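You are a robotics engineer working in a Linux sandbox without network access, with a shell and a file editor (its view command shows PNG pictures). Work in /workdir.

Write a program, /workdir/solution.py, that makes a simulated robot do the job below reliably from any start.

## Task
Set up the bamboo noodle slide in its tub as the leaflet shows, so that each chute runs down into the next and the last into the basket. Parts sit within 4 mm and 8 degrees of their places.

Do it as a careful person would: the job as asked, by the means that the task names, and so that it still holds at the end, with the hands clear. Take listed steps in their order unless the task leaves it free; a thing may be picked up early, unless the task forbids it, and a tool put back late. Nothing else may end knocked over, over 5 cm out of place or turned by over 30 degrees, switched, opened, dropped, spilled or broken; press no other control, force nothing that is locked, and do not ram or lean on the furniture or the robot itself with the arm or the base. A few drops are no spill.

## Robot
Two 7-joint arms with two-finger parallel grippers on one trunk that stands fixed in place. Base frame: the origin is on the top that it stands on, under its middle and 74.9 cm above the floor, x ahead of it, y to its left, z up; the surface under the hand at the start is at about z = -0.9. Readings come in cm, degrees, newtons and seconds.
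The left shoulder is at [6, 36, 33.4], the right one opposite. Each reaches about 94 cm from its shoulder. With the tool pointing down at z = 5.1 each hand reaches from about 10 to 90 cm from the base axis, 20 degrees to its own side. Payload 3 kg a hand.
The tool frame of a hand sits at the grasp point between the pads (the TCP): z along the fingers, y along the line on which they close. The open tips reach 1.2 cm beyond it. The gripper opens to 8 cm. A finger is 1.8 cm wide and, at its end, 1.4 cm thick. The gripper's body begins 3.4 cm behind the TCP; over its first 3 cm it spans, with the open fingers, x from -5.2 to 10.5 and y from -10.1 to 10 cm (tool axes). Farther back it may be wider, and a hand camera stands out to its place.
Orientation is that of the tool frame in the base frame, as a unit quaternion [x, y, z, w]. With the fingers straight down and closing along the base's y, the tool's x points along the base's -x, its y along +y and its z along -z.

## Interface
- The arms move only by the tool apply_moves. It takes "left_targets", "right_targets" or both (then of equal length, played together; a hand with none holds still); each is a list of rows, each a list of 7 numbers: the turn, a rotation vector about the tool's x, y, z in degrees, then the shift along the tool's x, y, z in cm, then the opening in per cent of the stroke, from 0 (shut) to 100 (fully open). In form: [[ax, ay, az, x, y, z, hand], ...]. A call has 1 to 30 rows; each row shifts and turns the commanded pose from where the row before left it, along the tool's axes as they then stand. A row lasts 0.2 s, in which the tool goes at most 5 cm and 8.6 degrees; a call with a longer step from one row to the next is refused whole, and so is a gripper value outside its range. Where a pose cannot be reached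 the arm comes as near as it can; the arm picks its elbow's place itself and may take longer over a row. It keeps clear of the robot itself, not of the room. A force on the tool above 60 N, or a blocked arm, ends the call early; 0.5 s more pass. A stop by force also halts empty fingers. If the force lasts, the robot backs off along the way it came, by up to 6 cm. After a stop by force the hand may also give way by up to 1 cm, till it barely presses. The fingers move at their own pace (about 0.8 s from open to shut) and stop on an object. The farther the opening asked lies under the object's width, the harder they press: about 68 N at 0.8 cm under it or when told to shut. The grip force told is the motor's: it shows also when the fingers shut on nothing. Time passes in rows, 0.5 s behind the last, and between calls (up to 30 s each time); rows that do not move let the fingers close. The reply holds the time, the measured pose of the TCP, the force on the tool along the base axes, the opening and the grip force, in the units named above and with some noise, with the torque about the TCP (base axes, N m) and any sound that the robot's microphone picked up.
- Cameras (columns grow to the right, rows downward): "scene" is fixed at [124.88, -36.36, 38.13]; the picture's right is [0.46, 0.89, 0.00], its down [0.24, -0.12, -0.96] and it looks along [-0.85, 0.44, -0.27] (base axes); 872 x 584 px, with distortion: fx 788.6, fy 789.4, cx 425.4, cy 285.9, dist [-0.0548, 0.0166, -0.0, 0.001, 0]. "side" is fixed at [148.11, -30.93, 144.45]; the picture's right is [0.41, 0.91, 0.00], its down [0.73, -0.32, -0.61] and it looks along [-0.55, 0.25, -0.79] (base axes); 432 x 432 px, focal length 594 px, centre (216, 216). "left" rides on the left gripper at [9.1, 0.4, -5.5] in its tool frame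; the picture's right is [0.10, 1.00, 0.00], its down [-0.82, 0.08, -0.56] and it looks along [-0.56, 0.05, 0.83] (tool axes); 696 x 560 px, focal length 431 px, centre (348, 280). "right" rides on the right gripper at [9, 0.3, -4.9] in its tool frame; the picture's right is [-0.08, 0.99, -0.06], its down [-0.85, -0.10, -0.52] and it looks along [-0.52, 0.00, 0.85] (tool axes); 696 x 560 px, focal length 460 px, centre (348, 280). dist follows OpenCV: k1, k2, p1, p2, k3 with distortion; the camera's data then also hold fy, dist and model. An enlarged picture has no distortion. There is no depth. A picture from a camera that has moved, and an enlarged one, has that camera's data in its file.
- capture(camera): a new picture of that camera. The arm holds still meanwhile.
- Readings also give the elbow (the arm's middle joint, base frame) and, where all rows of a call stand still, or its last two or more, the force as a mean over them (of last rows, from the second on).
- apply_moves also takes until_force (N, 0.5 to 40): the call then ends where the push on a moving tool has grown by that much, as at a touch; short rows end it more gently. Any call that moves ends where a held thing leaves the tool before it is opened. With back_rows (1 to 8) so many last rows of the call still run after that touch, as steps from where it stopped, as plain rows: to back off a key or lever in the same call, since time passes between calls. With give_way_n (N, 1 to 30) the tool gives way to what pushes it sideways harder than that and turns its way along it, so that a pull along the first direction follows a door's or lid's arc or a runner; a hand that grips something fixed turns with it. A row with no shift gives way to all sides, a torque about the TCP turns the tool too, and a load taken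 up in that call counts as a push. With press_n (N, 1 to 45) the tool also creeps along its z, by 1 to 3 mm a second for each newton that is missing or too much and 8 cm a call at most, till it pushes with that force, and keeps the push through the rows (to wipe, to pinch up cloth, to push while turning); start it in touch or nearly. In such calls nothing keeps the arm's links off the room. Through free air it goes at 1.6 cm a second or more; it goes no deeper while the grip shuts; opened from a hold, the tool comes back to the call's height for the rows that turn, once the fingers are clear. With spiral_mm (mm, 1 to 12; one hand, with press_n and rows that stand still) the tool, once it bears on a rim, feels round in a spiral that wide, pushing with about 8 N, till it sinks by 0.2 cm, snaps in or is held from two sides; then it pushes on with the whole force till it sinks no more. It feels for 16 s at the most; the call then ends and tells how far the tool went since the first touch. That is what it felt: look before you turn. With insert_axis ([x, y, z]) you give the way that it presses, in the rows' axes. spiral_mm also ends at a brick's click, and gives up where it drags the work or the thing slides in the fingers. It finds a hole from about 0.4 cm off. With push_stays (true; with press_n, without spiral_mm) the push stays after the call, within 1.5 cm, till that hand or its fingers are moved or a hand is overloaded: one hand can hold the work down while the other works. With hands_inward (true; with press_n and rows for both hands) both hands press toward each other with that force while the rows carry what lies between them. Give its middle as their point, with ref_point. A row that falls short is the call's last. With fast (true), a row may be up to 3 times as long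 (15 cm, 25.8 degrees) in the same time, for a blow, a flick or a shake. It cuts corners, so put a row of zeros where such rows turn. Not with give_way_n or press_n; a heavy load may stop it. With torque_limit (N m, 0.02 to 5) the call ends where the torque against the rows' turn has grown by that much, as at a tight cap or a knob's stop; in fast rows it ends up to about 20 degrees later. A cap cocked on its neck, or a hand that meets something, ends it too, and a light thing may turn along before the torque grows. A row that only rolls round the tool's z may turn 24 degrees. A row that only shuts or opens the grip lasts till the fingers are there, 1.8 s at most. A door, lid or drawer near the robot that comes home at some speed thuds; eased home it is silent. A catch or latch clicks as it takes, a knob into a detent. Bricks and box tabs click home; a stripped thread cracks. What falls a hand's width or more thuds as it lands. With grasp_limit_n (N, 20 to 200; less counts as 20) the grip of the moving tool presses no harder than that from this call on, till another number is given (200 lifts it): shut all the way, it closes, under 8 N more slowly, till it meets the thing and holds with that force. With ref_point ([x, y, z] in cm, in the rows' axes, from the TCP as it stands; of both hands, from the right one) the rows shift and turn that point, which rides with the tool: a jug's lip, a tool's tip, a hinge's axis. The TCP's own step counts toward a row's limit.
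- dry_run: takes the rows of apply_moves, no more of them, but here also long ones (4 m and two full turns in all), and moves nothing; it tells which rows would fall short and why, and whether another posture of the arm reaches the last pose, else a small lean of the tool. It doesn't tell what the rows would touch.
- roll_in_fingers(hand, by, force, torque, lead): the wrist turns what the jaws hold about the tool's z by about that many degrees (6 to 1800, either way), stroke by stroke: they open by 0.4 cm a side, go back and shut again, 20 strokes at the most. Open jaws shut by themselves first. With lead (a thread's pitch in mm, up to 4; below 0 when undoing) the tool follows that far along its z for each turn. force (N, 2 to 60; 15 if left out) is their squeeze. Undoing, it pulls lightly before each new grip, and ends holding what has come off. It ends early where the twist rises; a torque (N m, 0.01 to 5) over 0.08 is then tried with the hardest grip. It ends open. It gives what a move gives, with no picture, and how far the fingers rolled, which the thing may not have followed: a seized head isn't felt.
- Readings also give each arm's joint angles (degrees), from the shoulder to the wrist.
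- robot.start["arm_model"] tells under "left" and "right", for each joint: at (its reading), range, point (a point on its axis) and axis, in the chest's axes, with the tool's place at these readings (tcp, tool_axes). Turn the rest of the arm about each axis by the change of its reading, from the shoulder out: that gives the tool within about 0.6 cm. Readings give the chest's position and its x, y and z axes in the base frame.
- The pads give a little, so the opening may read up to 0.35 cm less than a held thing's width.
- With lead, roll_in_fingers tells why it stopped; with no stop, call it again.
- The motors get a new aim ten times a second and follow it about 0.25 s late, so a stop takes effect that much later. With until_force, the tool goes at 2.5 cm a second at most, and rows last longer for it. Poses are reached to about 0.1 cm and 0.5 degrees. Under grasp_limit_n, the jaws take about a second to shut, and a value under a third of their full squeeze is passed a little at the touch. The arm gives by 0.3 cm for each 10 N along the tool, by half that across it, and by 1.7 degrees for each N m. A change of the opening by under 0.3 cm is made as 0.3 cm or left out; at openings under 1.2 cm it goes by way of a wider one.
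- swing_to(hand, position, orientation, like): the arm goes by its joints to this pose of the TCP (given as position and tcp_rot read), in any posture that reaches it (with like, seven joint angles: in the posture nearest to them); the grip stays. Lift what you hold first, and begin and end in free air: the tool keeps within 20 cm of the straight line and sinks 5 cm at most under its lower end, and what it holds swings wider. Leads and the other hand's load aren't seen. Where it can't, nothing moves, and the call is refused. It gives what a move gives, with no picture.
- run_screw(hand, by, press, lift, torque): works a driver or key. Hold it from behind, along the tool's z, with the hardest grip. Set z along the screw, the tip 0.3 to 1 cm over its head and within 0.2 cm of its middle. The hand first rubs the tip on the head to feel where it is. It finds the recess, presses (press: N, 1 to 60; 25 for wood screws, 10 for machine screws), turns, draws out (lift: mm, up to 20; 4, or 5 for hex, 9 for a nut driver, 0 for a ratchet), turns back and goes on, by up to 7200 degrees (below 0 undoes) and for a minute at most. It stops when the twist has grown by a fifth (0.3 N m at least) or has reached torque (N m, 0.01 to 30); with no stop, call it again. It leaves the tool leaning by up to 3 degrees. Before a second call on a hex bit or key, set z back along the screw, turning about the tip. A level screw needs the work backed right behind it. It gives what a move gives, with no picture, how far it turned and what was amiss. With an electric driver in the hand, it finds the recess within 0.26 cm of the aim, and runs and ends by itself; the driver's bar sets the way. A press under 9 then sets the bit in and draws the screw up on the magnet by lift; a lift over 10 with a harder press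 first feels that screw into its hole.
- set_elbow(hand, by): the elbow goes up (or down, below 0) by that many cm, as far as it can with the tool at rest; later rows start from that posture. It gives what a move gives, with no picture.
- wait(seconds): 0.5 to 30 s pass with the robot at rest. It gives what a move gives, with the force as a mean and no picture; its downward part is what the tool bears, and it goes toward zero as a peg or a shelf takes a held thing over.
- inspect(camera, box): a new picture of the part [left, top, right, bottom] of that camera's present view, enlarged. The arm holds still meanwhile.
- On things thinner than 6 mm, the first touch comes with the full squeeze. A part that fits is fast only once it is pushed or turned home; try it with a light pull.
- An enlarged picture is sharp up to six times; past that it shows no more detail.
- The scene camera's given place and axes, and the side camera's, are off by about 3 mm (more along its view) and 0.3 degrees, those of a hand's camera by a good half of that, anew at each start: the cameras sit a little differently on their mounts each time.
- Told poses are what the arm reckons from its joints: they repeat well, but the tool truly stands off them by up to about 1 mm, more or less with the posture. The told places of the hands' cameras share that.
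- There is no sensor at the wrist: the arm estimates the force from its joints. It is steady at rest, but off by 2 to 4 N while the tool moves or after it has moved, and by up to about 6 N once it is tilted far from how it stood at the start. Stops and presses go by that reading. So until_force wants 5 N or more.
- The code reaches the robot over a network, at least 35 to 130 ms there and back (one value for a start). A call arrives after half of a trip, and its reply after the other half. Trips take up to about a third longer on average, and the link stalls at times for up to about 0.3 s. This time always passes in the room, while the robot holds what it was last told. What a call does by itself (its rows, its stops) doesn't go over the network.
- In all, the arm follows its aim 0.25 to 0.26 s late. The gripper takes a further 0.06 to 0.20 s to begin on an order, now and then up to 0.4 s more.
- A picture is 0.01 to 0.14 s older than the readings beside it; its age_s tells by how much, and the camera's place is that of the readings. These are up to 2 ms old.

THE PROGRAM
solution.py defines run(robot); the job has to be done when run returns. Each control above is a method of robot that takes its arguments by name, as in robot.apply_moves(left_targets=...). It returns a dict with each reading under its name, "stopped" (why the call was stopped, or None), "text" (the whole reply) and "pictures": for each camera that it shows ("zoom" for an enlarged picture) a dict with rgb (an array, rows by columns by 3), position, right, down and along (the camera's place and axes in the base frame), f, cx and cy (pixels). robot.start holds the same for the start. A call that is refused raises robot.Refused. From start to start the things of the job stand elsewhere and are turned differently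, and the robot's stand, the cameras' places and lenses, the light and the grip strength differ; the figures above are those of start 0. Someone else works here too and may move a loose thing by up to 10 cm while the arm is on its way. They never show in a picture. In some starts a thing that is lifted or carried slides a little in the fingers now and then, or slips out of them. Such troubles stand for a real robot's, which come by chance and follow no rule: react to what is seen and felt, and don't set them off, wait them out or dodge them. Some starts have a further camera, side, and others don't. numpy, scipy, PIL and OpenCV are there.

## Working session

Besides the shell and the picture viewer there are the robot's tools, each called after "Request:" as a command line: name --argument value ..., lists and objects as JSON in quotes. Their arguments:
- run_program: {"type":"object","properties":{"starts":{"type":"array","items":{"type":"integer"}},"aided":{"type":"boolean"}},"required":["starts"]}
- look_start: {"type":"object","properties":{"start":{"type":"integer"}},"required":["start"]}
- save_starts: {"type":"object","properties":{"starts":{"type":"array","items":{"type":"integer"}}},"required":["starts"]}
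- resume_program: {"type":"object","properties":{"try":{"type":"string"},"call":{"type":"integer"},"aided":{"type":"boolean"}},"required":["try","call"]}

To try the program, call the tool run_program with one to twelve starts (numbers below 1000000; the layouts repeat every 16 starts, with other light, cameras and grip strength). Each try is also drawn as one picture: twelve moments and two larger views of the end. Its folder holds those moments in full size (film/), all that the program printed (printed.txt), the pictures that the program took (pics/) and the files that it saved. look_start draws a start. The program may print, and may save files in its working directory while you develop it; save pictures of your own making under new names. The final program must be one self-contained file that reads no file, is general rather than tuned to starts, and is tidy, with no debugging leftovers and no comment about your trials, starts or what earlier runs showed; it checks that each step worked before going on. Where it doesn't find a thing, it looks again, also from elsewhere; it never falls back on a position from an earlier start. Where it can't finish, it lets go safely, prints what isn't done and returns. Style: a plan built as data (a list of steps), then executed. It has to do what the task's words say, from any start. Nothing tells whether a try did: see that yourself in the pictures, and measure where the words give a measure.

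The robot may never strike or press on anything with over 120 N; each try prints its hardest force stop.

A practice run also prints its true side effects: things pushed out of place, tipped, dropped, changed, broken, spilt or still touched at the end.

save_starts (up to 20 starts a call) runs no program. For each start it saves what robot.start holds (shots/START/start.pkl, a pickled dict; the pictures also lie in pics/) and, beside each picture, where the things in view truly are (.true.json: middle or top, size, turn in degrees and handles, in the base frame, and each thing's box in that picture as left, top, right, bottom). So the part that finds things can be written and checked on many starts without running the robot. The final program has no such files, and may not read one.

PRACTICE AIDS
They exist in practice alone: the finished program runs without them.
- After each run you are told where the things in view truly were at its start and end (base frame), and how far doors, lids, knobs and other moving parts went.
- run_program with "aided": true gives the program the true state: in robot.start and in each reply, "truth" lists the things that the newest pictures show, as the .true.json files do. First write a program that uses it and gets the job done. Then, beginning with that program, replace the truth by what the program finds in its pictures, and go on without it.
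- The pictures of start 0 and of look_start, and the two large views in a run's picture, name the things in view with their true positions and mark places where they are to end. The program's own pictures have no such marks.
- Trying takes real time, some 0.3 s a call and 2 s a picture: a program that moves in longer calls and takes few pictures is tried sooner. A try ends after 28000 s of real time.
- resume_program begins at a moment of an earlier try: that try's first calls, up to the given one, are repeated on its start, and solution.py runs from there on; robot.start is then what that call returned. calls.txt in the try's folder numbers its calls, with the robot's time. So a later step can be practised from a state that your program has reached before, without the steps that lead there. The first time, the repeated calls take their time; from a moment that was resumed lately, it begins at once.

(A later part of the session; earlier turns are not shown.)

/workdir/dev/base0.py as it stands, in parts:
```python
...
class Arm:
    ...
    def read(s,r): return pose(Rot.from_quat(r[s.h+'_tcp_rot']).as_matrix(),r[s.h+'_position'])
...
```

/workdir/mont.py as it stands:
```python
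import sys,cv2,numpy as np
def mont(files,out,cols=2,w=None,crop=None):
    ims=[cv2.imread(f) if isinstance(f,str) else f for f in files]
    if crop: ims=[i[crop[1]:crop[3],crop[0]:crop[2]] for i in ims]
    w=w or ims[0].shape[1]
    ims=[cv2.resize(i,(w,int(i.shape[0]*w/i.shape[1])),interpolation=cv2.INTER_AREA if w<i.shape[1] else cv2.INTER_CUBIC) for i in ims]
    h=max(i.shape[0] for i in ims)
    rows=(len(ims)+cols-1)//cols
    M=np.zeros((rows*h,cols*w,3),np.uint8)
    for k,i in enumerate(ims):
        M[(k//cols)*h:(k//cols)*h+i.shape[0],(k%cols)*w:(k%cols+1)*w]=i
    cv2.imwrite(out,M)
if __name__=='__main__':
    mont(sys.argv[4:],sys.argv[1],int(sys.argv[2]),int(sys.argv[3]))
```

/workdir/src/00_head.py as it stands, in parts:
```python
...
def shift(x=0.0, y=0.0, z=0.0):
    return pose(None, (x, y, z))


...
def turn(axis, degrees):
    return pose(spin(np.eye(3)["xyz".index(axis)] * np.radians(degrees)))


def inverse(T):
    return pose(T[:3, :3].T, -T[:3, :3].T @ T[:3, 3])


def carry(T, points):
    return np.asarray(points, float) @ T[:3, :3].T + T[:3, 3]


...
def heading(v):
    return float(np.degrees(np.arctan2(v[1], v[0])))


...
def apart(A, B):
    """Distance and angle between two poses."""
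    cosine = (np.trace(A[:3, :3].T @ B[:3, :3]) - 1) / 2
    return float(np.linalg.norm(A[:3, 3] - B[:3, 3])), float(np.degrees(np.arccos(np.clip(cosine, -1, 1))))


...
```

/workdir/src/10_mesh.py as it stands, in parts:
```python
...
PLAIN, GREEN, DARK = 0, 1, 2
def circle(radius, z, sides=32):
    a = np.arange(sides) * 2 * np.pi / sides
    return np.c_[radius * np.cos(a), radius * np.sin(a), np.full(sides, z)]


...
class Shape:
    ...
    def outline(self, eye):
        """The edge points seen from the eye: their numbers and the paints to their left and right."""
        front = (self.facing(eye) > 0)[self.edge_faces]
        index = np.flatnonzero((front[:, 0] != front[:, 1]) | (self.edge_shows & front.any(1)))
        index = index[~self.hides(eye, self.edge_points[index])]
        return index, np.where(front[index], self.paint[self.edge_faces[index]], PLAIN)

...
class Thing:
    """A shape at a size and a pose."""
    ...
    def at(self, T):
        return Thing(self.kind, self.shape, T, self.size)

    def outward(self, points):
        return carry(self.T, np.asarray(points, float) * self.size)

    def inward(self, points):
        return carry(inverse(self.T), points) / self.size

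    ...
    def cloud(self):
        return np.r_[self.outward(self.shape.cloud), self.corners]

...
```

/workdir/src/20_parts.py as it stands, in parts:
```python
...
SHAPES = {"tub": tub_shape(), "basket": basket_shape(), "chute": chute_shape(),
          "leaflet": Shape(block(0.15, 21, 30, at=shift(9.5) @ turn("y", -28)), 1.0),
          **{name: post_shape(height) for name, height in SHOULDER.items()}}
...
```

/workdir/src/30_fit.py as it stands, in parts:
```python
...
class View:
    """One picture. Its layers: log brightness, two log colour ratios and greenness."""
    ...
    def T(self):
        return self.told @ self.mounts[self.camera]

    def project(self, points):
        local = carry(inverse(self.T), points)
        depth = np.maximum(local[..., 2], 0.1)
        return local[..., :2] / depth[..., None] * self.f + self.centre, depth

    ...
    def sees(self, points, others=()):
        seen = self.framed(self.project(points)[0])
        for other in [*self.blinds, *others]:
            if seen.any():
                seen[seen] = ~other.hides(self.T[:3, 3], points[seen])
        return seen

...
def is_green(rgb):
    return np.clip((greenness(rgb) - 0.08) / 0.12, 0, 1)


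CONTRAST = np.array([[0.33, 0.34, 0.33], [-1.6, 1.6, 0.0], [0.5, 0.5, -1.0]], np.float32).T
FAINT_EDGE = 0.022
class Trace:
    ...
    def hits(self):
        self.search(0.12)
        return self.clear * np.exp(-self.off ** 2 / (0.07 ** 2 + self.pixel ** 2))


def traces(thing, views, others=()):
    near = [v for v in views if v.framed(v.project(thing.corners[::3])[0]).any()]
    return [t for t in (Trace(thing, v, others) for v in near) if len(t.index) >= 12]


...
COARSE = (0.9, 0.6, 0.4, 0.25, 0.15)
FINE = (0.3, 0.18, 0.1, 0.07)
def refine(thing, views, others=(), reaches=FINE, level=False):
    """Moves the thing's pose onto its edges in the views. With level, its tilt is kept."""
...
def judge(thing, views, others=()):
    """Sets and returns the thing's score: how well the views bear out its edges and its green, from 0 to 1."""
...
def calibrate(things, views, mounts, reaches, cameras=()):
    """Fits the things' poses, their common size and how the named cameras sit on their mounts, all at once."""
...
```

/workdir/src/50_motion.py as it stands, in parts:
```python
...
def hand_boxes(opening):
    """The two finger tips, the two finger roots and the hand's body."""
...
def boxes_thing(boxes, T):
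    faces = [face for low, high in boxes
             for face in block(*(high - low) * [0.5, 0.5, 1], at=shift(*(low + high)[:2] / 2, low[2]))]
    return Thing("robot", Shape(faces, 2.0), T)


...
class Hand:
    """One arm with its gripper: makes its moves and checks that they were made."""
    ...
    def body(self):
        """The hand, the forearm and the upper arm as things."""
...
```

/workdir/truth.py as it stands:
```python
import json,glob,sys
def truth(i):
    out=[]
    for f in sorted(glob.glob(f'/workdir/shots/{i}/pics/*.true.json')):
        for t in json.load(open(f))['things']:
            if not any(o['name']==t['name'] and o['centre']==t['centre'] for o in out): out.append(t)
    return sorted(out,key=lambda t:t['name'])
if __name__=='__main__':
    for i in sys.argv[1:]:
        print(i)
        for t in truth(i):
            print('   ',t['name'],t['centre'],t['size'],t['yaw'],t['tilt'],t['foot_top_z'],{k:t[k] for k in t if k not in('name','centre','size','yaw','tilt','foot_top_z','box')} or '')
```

View /workdir/tmp/s0.png

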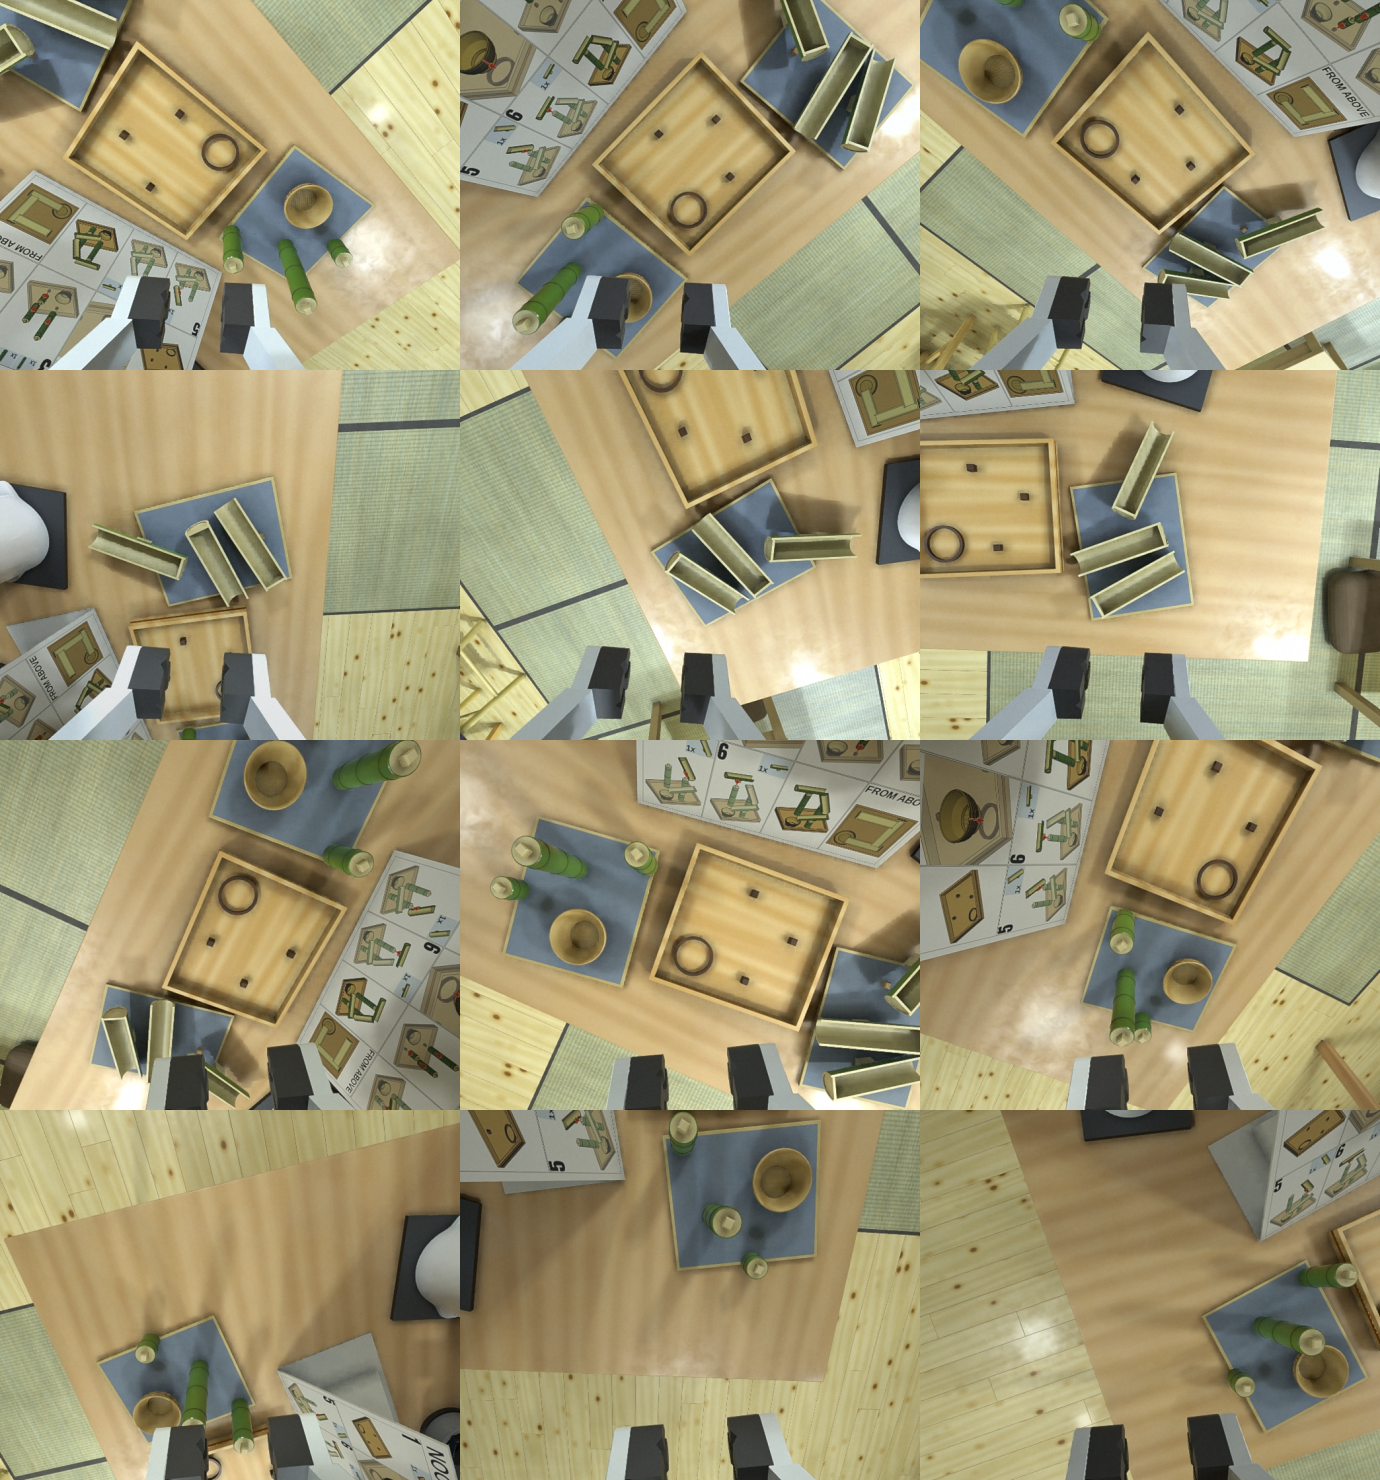

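```bash
cd /workdir && cat > src/40_search.py <<'EOF'
# ---------------------------------------------------------------- finding things anywhere on the table

CELL, LAYER, WAYS = 0.4, 0.8, 8
TABLE_AREA = np.array([[0.0, -72.0], [92.0, 76.0]])
SURE, LIKELY = 0.55, 0.4    # scores at which a find is taken at once, and when nothing better turns up


def pixel_rays(view, step=1):
    u, v = ((np.arange(0, n, step) + (step - 1) / 2 - c) / view.f for n, c in zip(view.extent, view.centre))
    return np.dstack([*np.meshgrid(u, v), np.ones((len(v), len(u)))])


def open_pixels(view):
    """1 where the view shows the table and what is on it, 0 where something is in the way."""
    rays, eye = pixel_rays(view, 8) @ view.T[:3, :3].T, view.T[:3, 3]
    ground = eye + rays * (eye[2] + 2) / np.maximum(-rays[..., 2:], 0.1)
    seen = view.sees(ground.reshape(-1, 3)).reshape(rays.shape[:2]).astype(np.float32)
    return cv2.resize(cv2.erode(seen, np.ones((3, 3))), tuple(view.extent))


def marks(view):
    """For each pixel: how much it looks like a level edge that runs in each of the WAYS, and how green it is."""
    level = cv2.blur(view.rgb, (7, 7)) + 20
    dx, dy = (cv2.Sobel(view.rgb, -1, *order, scale=0.25) / level @ CONTRAST for order in ((1, 0), (0, 1)))
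    xx, yy, xy = np.sum(dx * dx, 2), np.sum(dy * dy, 2), np.sum(dx * dy, 2)
    slope = np.arctan2(2 * xy, xx - yy) / 2
    across = np.dstack([np.cos(slope), np.sin(slope)])
    normal = np.dstack([across, -np.sum(across * pixel_rays(view)[..., :2], 2)]) @ view.T[:3, :3].T
    way = np.arctan2(normal[..., :1], -normal[..., 1:2]) - np.arange(WAYS) * np.pi / WAYS
    clear = (xx + yy) / (xx + yy + (4 * FAINT_EDGE) ** 2)
    edges = clear[..., None] * np.maximum(np.cos(2 * way.astype(np.float32)), 0) ** 2
    edges = cv2.blur(cv2.dilate(edges, np.ones((3, 3))), (3, 3))
    return np.dstack([edges - cv2.blur(edges, (31, 31)), cv2.blur(is_green(view.rgb), (3, 3))])


def from_above(view, image, area, z):
    """The view's image, laid on the cells of a level plane: rows go along x, columns along y."""
    lens = np.array([[view.f, 0, view.centre[0]], [0, view.f, view.centre[1]], [0, 0, 1]])
    plane = np.array([[0, CELL, area[0, 0]], [CELL, 0, area[0, 1]], [0, 0, z], [0, 0, 1]])
    cells = tuple(((area[1] - area[0]) / CELL).astype(int)[::-1])
    return cv2.warpPerspective(image, lens @ inverse(view.T)[:3] @ plane, cells,
                               flags=cv2.INTER_LINEAR | cv2.WARP_INVERSE_MAP)


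def stencil(thing):
    """The points at which the thing leaves marks when seen from above, and which mark each leaves."""
    shape, rotation = thing.shape, thing.T[:3, :3]
    index = shape.outline(thing.inward(thing.middle + [1, 2, 60]))[0]
    index = index[np.abs(shape.edge_ways[index] @ rotation[2]) < 0.5]
    ways = shape.edge_ways[index] @ rotation.T
    green = shape.cloud[((shape.paint == GREEN) & (shape.normals @ rotation[2] > -0.05))[shape.cloud_faces]][::7]
    points = thing.outward(np.r_[shape.edge_points[index], green])
    kinds = np.r_[np.arctan2(ways[:, 1], ways[:, 0]) * WAYS / np.pi, np.full(len(green), np.nan)]
    some = np.linspace(0, len(points) - 1, min(len(points), 120)).astype(int)
    return points[some], kinds[some]


class Volume:
    """The marks that the views agree on, in layers of cells over an area of the table."""

    def __init__(self, views, area, heights):
        self.area, self.heights = area, np.asarray(heights)
        total = np.zeros((len(heights), *((area[1] - area[0]) / CELL).astype(int), WAYS + 2), np.float32)
        for view in views:
            seen = open_pixels(view)[..., None]
            image = np.dstack([marks(view) * seen, seen])
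            for layer, z in zip(total, heights):
                layer += from_above(view, image, area, z)
        self.marks = np.ascontiguousarray((total[..., :-1] / (total[..., -1:] + 0.7)).transpose(0, 3, 1, 2))

    def guesses(self, models, yaws, count):
        """The best places and yaws for the models, which are given at the table's origin."""
        found = []
        for model in models:
            points, kinds = stencil(model)
            layers = np.abs(points[:, 2:] - self.heights).argmin(1)
            for yaw in yaws:
                cells = (carry(turn("z", yaw), points)[:, :2] / CELL).round().astype(int)
                channels = np.nan_to_num((kinds + yaw * WAYS / 180).round() % WAYS, nan=WAYS).astype(int)
                rows, columns = self.marks.shape[2:] - np.ptp(cells, axis=0)
                votes = np.zeros((rows, columns), np.float32)
                for (i, j), layer, channel in zip(cells - cells.min(0), layers, channels):
                    votes += self.marks[layer, channel, i:i + rows, j:j + columns]
                for _ in range(5):
                    i, j = np.unravel_index(votes.argmax(), votes.shape)
                    place = shift(*self.area[0] + ([i, j] - cells.min(0)) * CELL)
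                    found.append((votes[i, j] / len(points), model.at(place @ turn("z", yaw) @ model.T)))
                    votes[max(i - 8, 0):i + 9, max(j - 8, 0):j + 9] = -np.inf
        kept = []
        for _, guess in sorted(found, key=lambda entry: -entry[0]):
            if all(np.greater(apart(guess.T, other.T), (1.5, 25)).any() for other in kept):
                kept.append(guess)
                if len(kept) == count:
                    break
        return kept


EOF
cat > dev/t_search.py <<'EOF'
import pickle,sys,time
sys.path.insert(0,'/workdir')
exec(''.join(open(f'/workdir/src/{f}.py').read() for f in ('00_head','10_mesh','20_parts','30_fit','40_search','50_motion')))
from mont import mont
from truth import truth
np.set_printoptions(suppress=True,linewidth=200,precision=2)
def draw(view,things,scale=1):
    im=cv2.resize(view.rgb[...,::-1].clip(0,255).astype('u1'),None,fx=scale,fy=scale,interpolation=cv2.INTER_CUBIC)
    for th in things:
        for t in traces(th,[view],[o for o in things if o is not th]):
            h=t.hits()
            for p,x in zip(view.project(t.points)[0],h): cv2.circle(im,tuple(int(v) for v in ((p+.5)*scale-.5)*16),20,(0,0,255) if x<.4 else (255,255,0),-1,cv2.LINE_AA,4)
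    return im
def load(n):
    st,log=pickle.load(open(f'/workdir/runs/008_start{n}/survey.pkl','rb'))
    class Fake: start=st
    hands=[Hand(Fake(),k) for k in ('left','right')]
    mounts={c:np.eye(4) for c in ('left','right','scene')}
    views=[]
    for c,p,r in log:
        for h,x in zip(hands,r): h.reply=x
        bl=[b for h in hands for b in (h.body() if h.name!=c else [boxes_thing(hand_boxes(h.width)[:5]+np.array([[-.12],[.12]]),h.tool)])]
        views.append(View(p,c,mounts,bl))
    return views,mounts,hands
STARTS=[0,17,2,3,20,5,6,23,9,13,30,47]
if __name__=='__main__':
  for n in map(int,sys.argv[1:]) if sys.argv[1:] else STARTS:
    views,mounts,hands=load(n)
    t=time.time()
    vol=Volume(views[:12],TABLE_AREA,np.arange(-1.2,4,LAYER))
    t1=time.time()
    G=vol.guesses([Thing('tub',SHAPES['tub'],shift(z=-.4),s) for s in (.93,.97,1.01,1.05,1.09)],np.arange(0,360,3),4)
    t2=time.time()
    print(n,round(t1-t,1),round(t2-t1,1),[(x['name'],x['centre'],x['yaw'],x['size']) for x in truth(n) if 'tub' in x['name'] or 'leaf' in x['name']])
    for g in G:
        print('   ',g.middle,round(heading(g.T[:3,0])),g.size,end=' -> ')
        calibrate([g],views[:12],mounts,COARSE); print(g.middle,round(heading(g.T[:3,0]),1),round(g.size*27,2),round(judge(g,views[:12]),2))
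    print(round(time.time()-t2,1))
EOF
python3 dev/t_search.py 0 17 5
```

```text
0 1.2 0.7 [('noodle tub', [44.0, 12.1, 0.6], 108.0, [26.6, 23.6, 3.1])]
    [44.   12.    1.14] 108 0.97 -> [44.01 12.11  0.8 ] 107.5 26.53 0.54
    [56.8  14.8   1.14] 21 0.97 -> [56.79 14.97  0.62] 21.2 26.66 0.24
    [61.2   7.6   1.14] -33 0.97 -> [61.39  7.69  0.63] -32.4 26.51 0.23
    [45.2  13.6   1.14] 96 0.97 -> [44.89 13.23  0.62] 99.0 26.65 0.28
1.2
17 1.1 0.7 [('noodle slide leaflet', [22.7, 4.5, 13.2], 78.0, [42.0, 19.3, 26.5]), ('noodle tub', [50.4, 5.3, 1.4], 72.0, [25.9, 23.0, 3.1])]
    [50.4   5.6   1.14] 72 0.97 -> [50.27  5.44  1.64] 71.9 25.81 0.73
    [44.4 -7.2  1.2] 165 1.01 -> [44.68 -6.52  1.68] 162.0 26.02 0.31
    [44.  -5.6  1.2] 156 1.01 -> [44.41 -5.58  1.69] 156.1 25.91 0.3
    [62.4   0.    1.14] -18 0.97 -> [62.07  0.03  1.67] -17.3 25.64 0.32
1.2
5 1.1 0.7 [('noodle slide leaflet', [19.7, 6.8, 12.6], 93.0, [42.0, 19.3, 26.5]), ('noodle tub', [49.3, 12.1, 0.9], 29.0, [26.4, 23.5, 3.1])]
    [49.2  12.    1.14] 30 0.97 -> [49.38 12.15  0.99] 29.3 26.3 0.63
    [54.    0.    1.07] -60 0.93 -> [54.53  0.04  0.99] -59.2 26.14 0.28
    [37.2  8.   1.2] 114 1.01 -> [37.2   7.78  1.03] 114.6 26.73 0.27
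    [53.6 -2.4  1.2] -75 1.01 -> [53.4  -2.28  1.03] -74.8 26.47 0.26
1.2
```

```bash
cd /workdir && cat > dev/t_search2.py <<'EOF'
exec(open('/workdir/dev/t_search.py').read().split("if __name__")[0])
def tr(n):
    out=truth(n)
    return out
def near(th,n):
    T=[x for x in truth(n)]
    x=min(T,key=lambda x:np.linalg.norm(np.array(x['centre'])-th.middle))
    return f"{x['name'][:14]} d={th.middle-x['centre']} yaw {x['yaw']} tilt {x['tilt']}"
for n in map(int,sys.argv[1:]) if sys.argv[1:] else STARTS:
    views,mounts,hands=load(n)
    t=time.time()
    vol=Volume(views[:12],TABLE_AREA,np.arange(-1.2,4,LAYER))
    G=vol.guesses([Thing('tub',SHAPES['tub'],shift(z=-.4),s) for s in (.93,.97,1.01,1.05,1.09)],np.arange(0,360,3),3)
    for g in G: calibrate([g],views[:12],mounts,COARSE); judge(g,views[:12])
    tub=max(G,key=lambda g:g.score)
    calibrate([tub],views,mounts,(.9,.6,.4)+FINE,list(mounts))
    print(n,'tub',round(judge(tub,views),2),[round(judge(tub,[v]),2) for v in views],near(tub,n),round(tub.size*27,2))
    z=tub.T[2,3]; s=tub.size
    vol=Volume(views[:12],TABLE_AREA,[z,z+26.5])
    G=vol.guesses([Thing('leaflet',SHAPES['leaflet'],shift(z=z))],np.arange(-60,61,2),4)
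    for g in G: refine(g,views,[tub],(1.5,)+COARSE,level=True); judge(g,views,[tub]); print('   leaflet',round(g.score,2),g.T[:3,3],round(heading(g.T[:3,0])),near(g,n))
    leaf=max(G,key=lambda g:g.score)
    for v in views: v.blinds.append(leaf)
    vol=Volume(views[:12],TABLE_AREA,z+np.arange(0,21,LAYER))
    print('   t',round(time.time()-t,1))
    for kind in ('tall','medium','short','basket','chute'):
        M=[Thing(kind,SHAPES[kind],shift(z=z+dz),s) for dz in (0,.8)]
        G=vol.guesses(M,np.arange(0,360,4) if kind=='chute' else [0],7 if kind=='chute' else 3)
        for g in G:
            refine(g,views,[tub],COARSE[1:],level=True); judge(g,views,[tub]); print('   ',kind,round(g.score,2),g.T[:3,3]-[0,0,z],round(heading(g.T[:3,0])),near(g,n))
    print('   t',round(time.time()-t,1))
EOF
python3 dev/t_search2.py 0 17 
```

```text
0 tub 0.87 [0.9, 0.87, 0.87, 0.86, 0.91, 0.87, 0.89, 0.86, 0.87, 0.0, 0.0, 0.0, 0.83] noodle tub d=[ 0.02 -0.04  0.02] yaw 108.0 tilt 0 26.53
   leaflet 0.2 [56.83 34.11 -0.99] 13 bamboo chute d=[ 9.93 -7.55  9.55] yaw 134.0 tilt 0
   leaflet 0.24 [53.76 48.09 -1.12] 12 bamboo chute d=[6.86 6.41 9.42] yaw 134.0 tilt 0
   leaflet 0.21 [54.96 42.64 -1.11] 12 bamboo chute d=[8.05 0.96 9.44] yaw 134.0 tilt 0
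   leaflet 0.54 [20.09 -0.52 -0.87] 22 medium bamboo  d=[-22.04   9.11   6.58] yaw -104.0 tilt 0
   t 6.9
    tall 0.47 [ 51.97 -17.72   0.77] -10 tall bamboo po d=[-0.03 -0.02  0.03] yaw -9.0 tilt 0
    tall 0.04 [ 51.23 -21.11   0.55] -3 tall bamboo po d=[-0.77 -3.41 -0.19] yaw -9.0 tilt 0
    tall 0.2 [44.42 -8.74  0.77] 6 medium bamboo  d=[ 0.02 -0.04  2.83] yaw -104.0 tilt 0
    medium 0.45 [44.42 -8.73  0.77] -13 medium bamboo  d=[ 0.02 -0.03 -0.02] yaw -104.0 tilt 0
    medium 0.17 [ 51.97 -17.72   0.78] 1 tall bamboo po d=[-0.03 -0.02 -2.81] yaw -9.0 tilt 0
    medium 0.05 [ 53.12 -21.23   0.64] 11 tall bamboo po d=[ 1.12 -3.53 -2.95] yaw -9.0 tilt 0
    short 0.42 [ 60.68 -23.46   0.79] -7 short bamboo p d=[-0.02 -0.06  0.05] yaw 82.0 tilt 0
    short 0.11 [ 51.98 -17.72   0.81] 6 tall bamboo po d=[-0.02 -0.02 -5.63] yaw -9.0 tilt 0
    short 0.16 [44.42 -8.73  0.79] 21 medium bamboo  d=[ 0.02 -0.03 -2.85] yaw -104.0 tilt 0
    basket 0.7 [ 60.11 -10.03   0.7 ] -1 catch basket d=[-0.09 -0.03 -0.04] yaw 65.0 tilt 0
    basket 0.3 [52.92  6.23 -0.81] -5 noodle tub d=[ 8.92 -5.87 -0.35] yaw 108.0 tilt 0
    basket 0.25 [53.21 35.96  0.11] 2 bamboo chute d=[ 3.91 -6.24 -1.53] yaw 134.0 tilt 0
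    chute 0.62 [49.22 42.26  0.82] 134 bamboo chute d=[-0.   -0.02  0.04] yaw 134.0 tilt 0
    chute 0.63 [30.02 37.88  0.8 ] 171 bamboo chute d=[ 0.03 -0.03  0.02] yaw 171.0 tilt 0
    chute 0.69 [44.33 37.39  0.82] -55 bamboo chute d=[-0.03 -0.02  0.03] yaw -55.0 tilt 0
    chute 0.32 [45.13 36.2   0.7 ] 119 bamboo chute d=[ 0.89 -1.4  -0.08] yaw -55.0 tilt 0
    chute 0.29 [49.07 42.06  1.22] -37 bamboo chute d=[-0.31 -0.08  0.44] yaw 134.0 tilt 0
    chute 0.33 [44.44 37.48  0.15] 122 bamboo chute d=[ 0.2  -0.12 -0.63] yaw -55.0 tilt 0
    chute 0.33 [26.21 38.47  0.25] 171 bamboo chute d=[-3.79  0.55 -0.53] yaw 171.0 tilt 0
   t 10.4
17 tub 0.83 [0.81, 0.81, 0.81, 0.0, 0.87, 0.68, 0.88, 0.86, 0.82, 0.0, 0.91, 0.88, 0.84] noodle tub d=[-0.11  0.13  0.04] yaw 72.0 tilt 0 25.83
   leaflet 0.24 [68.59 18.34 -0.16] -9 bamboo chute d=[  4.12 -13.52   9.58] yaw -123.0 tilt 0
   leaflet 0.2 [67.65 13.49  0.19] -8 bamboo chute d=[  3.18 -18.36   9.94] yaw -123.0 tilt 0
   leaflet 0.25 [69.52 23.51 -0.05] -9 bamboo chute d=[ 5.05 -8.37  9.69] yaw -123.0 tilt 0
   leaflet 0.22 [66.57  8.05  0.45] -9 noodle tub d=[18.61  2.38 12.29] yaw 72.0 tilt 0
   t 6.8
    tall 0.46 [ 38.74 -25.04   0.78] 3 tall bamboo po d=[-0.06  0.06  0.08] yaw -90.0 tilt 0
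    tall 0.16 [ 45.61 -15.92   0.77] 11 medium bamboo  d=[-0.09  0.08  2.76] yaw 98.0 tilt 0
    tall 0.05 [ 39.48 -28.46   1.35] 7 tall bamboo po d=[ 0.68 -3.36  0.64] yaw -90.0 tilt 0
    medium 0.47 [ 45.62 -15.92   0.76] 7 medium bamboo  d=[-0.08  0.08 -0.02] yaw 98.0 tilt 0
    medium 0.21 [ 38.72 -25.03   0.79] -11 tall bamboo po d=[-0.08  0.07 -2.69] yaw -90.0 tilt 0
    medium 0.06 [ 39.67 -29.58   0.44] 0 tall bamboo po d=[ 0.87 -4.48 -3.04] yaw -90.0 tilt 0
    short 0.41 [ 51.98 -30.71   0.72] -35 short bamboo p d=[-0.12  0.09 -0.03] yaw -127.0 tilt 0
    short 0.12 [ 45.61 -15.9    0.81] -4 medium bamboo  d=[-0.09  0.1  -2.75] yaw 98.0 tilt 0
    short 0.11 [ 38.71 -25.03   0.79] -7 tall bamboo po d=[-0.09  0.07 -5.46] yaw -90.0 tilt 0
    basket 0.68 [ 59.92 -26.68   0.58] -3 catch basket d=[-0.08  0.12 -0.14] yaw -63.0 tilt 0
    basket 0.21 [53.24 -3.61  1.04] -5 noodle tub d=[ 2.84 -8.91  1.52] yaw 72.0 tilt 0
    basket 0.24 [27.45  8.15 -0.44] 3 noodle slide l d=[  4.75   3.65 -11.76] yaw 78.0 tilt 0
    chute 0.53 [36.03 32.73  0.05] -4 bamboo chute d=[-0.08  0.14  0.06] yaw -4.0 tilt 0
    chute 0.65 [60.26 35.73  0.85] -123 bamboo chute d=[-0.08  0.02  0.06] yaw -123.0 tilt 0
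    chute 0.6 [66.77 31.48  0.81] -123 bamboo chute d=[-0.07  0.07  0.02] yaw -123.0 tilt 0
    chute 0.28 [61.74 30.74 -0.37] -123 chute board d=[ 1.5  -4.77  1.64] yaw 57.0 tilt 0
    chute 0.31 [64.5  35.12  1.12] -123 bamboo chute d=[ 4.16 -0.59  0.33] yaw -123.0 tilt 0
    chute 0.25 [62.12 31.24 -0.64] 55 chute board d=[ 1.76 -4.45  1.38] yaw 57.0 tilt 0
    chute 0.3 [59.97 35.27  0.3 ] 57 bamboo chute d=[-0.49 -0.62 -0.49] yaw -123.0 tilt 0
   t 9.8
```

```bash
cd /workdir && cat > dev/t3.py <<'EOF'
exec(open('/workdir/dev/t_search.py').read().split("if __name__")[0])
ims=[]
for n in STARTS:
    views,mounts,hands=load(n)
    v=views[7]
    im=v.rgb[...,::-1].astype('u1').copy()
    g=is_green(v.rgb)[...,None]
    im=(im*(1-g)+g*np.array([255,0,255])).astype('u1')
    ims.append(im)
mont(ims,'tmp/m.png',4,350)
EOF
python3 dev/t3.py
```

```text
(no output)
```

View /workdir/tmp/m.png

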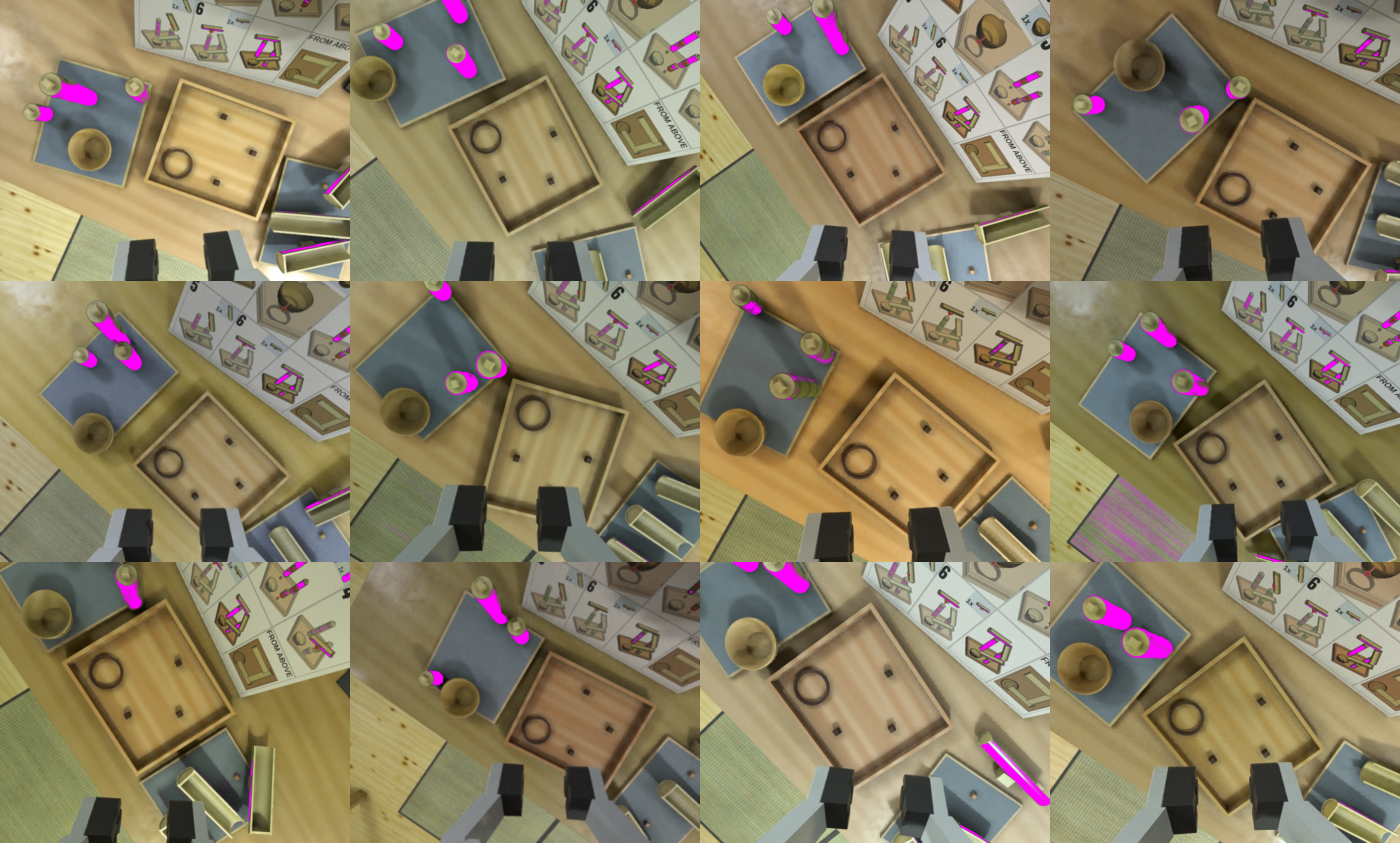

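```bash
cd /workdir && cat > dev/t_search2.py <<'EOF'
exec(open('/workdir/dev/t_search.py').read().split("if __name__")[0])
def near(th,n):
    T=[x for x in truth(n)]
    x=min(T,key=lambda x:np.linalg.norm(np.array(x['centre'])-th.middle))
    return f"{x['name'][:14]} d={th.middle-x['centre']} yaw {x['yaw']} tilt {x['tilt']}"
ims=[]
for n in map(int,sys.argv[1:]) if sys.argv[1:] else STARTS:
    views,mounts,hands=load(n)
    t=time.time()
    vol=Volume(views[:12],TABLE_AREA,np.arange(-1.2,4,LAYER))
    G=vol.guesses([Thing('tub',SHAPES['tub'],shift(z=-.4),s) for s in (.93,.97,1.01,1.05,1.09)],np.arange(0,360,3),3)
    for g in G: calibrate([g],views[:12],mounts,COARSE); judge(g,views[:12])
    tub=max(G,key=lambda g:g.score); sc=[round(g.score,2) for g in G]
    calibrate([tub],views,mounts,(.9,.6,.4)+FINE,list(mounts))
    print(n,'tub',sc,round(judge(tub,views),2),round(judge(tub,views[12:]),2),near(tub,n),round(tub.size*27,2))
    z=tub.T[2,3]; s=tub.size
    vol=Volume(views,TABLE_AREA,[z,z+26.5])
    G=vol.guesses([Thing('leaflet',SHAPES['leaflet'],shift(z=z))],np.arange(-60,61,2),20)
    for g in G: refine(g,views,[tub],(1.5,)+COARSE,level=True); judge(g,views,[tub])
    leaf=max(G,key=lambda g:g.score)
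    print('   ',[round(g.score,2) for g in G],near(leaf,n))
    pickle.dump((tub.T,s,leaf.T,mounts),open(f'tmp/base{n}.pkl','wb'))
    if n in(0,17,20): ims+=[draw(views[k],[leaf]) for k in (1,8,12)]
mont(ims,'tmp/m.png',3,480)
EOF
python3 dev/t_search2.py
```

```text
0 tub [0.54, 0.24, 0.23] 0.87 0.83 noodle tub d=[ 0.02 -0.04  0.02] yaw 108.0 tilt 0 26.53
    [0.53, 0.43, 0.44, 0.4, 0.36, 0.45, 0.46, 0.54, 0.22, 0.44, 0.32, 0.2, 0.49, 0.21, 0.2, 0.39, 0.16, 0.15, 0.14, 0.18] medium bamboo  d=[-22.27   9.95   6.97] yaw -104.0 tilt 0
17 tub [0.73, 0.31, 0.3] 0.83 0.84 noodle tub d=[-0.11  0.13  0.04] yaw 72.0 tilt 0 25.83
    [0.69, 0.56, 0.49, 0.51, 0.42, 0.58, 0.27, 0.22, 0.17, 0.37, 0.2, 0.3, 0.26, 0.2, 0.2, 0.29, 0.32, 0.32, 0.25, 0.13] noodle slide l d=[ 2.34 -0.41  0.35] yaw 78.0 tilt 0
2 tub [0.44, 0.32, 0.28] 0.87 0.8 noodle tub d=[ 0.05  0.   -0.02] yaw 79.0 tilt 0 27.05
    [0.59, 0.45, 0.4, 0.42, 0.4, 0.43, 0.55, 0.32, 0.19, 0.34, 0.26, 0.2, 0.22, 0.21, 0.17, 0.17, 0.18, 0.32, 0.2, 0.23] noodle tub d=[-23.42   3.24  11.9 ] yaw 79.0 tilt 0
3 tub [0.53, 0.3, 0.29] 0.85 0.81 noodle tub d=[-0.04 -0.06  0.01] yaw 99.0 tilt 0 26.4
    [0.63, 0.56, 0.49, 0.53, 0.39, 0.63, 0.55, 0.42, 0.59, 0.55, 0.33, 0.59, 0.47, 0.19, 0.2, 0.23, 0.28, 0.27, 0.2, 0.2] noodle slide l d=[2.34 0.61 0.44] yaw 104.0 tilt 0
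20 tub [0.57, 0.3, 0.25] 0.85 0.81 noodle tub d=[-0.02 -0.03  0.01] yaw 87.0 tilt 0 26.07
    [0.64, 0.53, 0.53, 0.42, 0.31, 0.47, 0.32, 0.24, 0.26, 0.21, 0.16, 0.27, 0.16, 0.25, 0.44, 0.44, 0.27, 0.25, 0.3, 0.22] noodle slide l d=[2.45 0.3  0.42] yaw 96.0 tilt 0
5 tub [0.63, 0.28, 0.27] 0.84 0.82 noodle tub d=[ 0.06  0.05 -0.01] yaw 29.0 tilt 0 26.41
    [0.59, 0.34, 0.39, 0.51, 0.48, 0.36, 0.35, 0.25, 0.59, 0.22, 0.22, 0.19, 0.15, 0.16, 0.15, 0.2, 0.2, 0.5, 0.19, 0.23] noodle slide l d=[2.44 0.1  0.22] yaw 93.0 tilt 0
6 tub [0.49, 0.24, 0.21] 0.82 0.76 noodle tub d=[ 0.09 -0.04  0.04] yaw 92.0 tilt 0 26.92
    [0.57, 0.66, 0.21, 0.18, 0.47, 0.51, 0.22, 0.19, 0.41, 0.23, 0.19, 0.27, 0.24, 0.47, 0.14, 0.57, 0.19, 0.25, 0.29, 0.3] medium bamboo  d=[-22.11  18.62   6.93] yaw 141.0 tilt 0
23 tub [0.49, 0.24, 0.27] 0.83 0.86 noodle tub d=[ 0.04 -0.09 -0.1 ] yaw 74.0 tilt 0 28.05
    [0.34, 0.58, 0.43, 0.56, 0.29, 0.37, 0.42, 0.58, 0.2, 0.15, 0.23, 0.15, 0.27, 0.17, 0.33, 0.28, 0.22, 0.23, 0.22, 0.21] tall bamboo po d=[-22.61  14.16   3.16] yaw -157.0 tilt 0
9 tub [0.53, 0.29, 0.22] 0.85 0.71 noodle tub d=[ 0.12 -0.02 -0.08] yaw 79.0 tilt 0 29.04
    [0.56, 0.32, 0.4, 0.42, 0.32, 0.4, 0.42, 0.41, 0.5, 0.45, 0.38, 0.3, 0.27, 0.22, 0.29, 0.24, 0.13, 0.12, 0.28, 0.2] noodle slide l d=[ 2.17 -0.71 -0.16] yaw 74.0 tilt 0
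13 tub [0.45, 0.26, 0.23] 0.86 0.85 noodle tub d=[ 0.06  0.   -0.02] yaw 108.0 tilt 0 27.28
    [0.6, 0.51, 0.48, 0.46, 0.41, 0.43, 0.35, 0.31, 0.3, 0.3, 0.3, 0.28, 0.3, 0.27, 0.36, 0.26, 0.31, 0.27, 0.25, 0.26] medium bamboo  d=[-17.49  13.66   6.32] yaw 150.0 tilt 0
30 tub [0.4, 0.25, 0.22] 0.85 0.77 noodle tub d=[-0.11 -0.03 -0.17] yaw 83.0 tilt 0 28.2
    [0.62, 0.35, 0.49, 0.25, 0.26, 0.35, 0.24, 0.48, 0.54, 0.43, 0.23, 0.25, 0.2, 0.22, 0.19, 0.31, 0.34, 0.2, 0.43, 0.31] noodle slide l d=[2.31 0.3  0.25] yaw 98.0 tilt 0
47 tub [0.61, 0.29, 0.34] 0.84 0.77 noodle tub d=[ 0.06 -0.02  0.1 ] yaw 78.0 tilt 0 27.04
    [0.6, 0.51, 0.22, 0.49, 0.28, 0.54, 0.2, 0.17, 0.17, 0.17, 0.2, 0.17, 0.24, 0.43, 0.19, 0.2, 0.15, 0.27, 0.27, 0.16] noodle tub d=[-27.53   0.65  11.85] yaw 78.0 tilt 0
```

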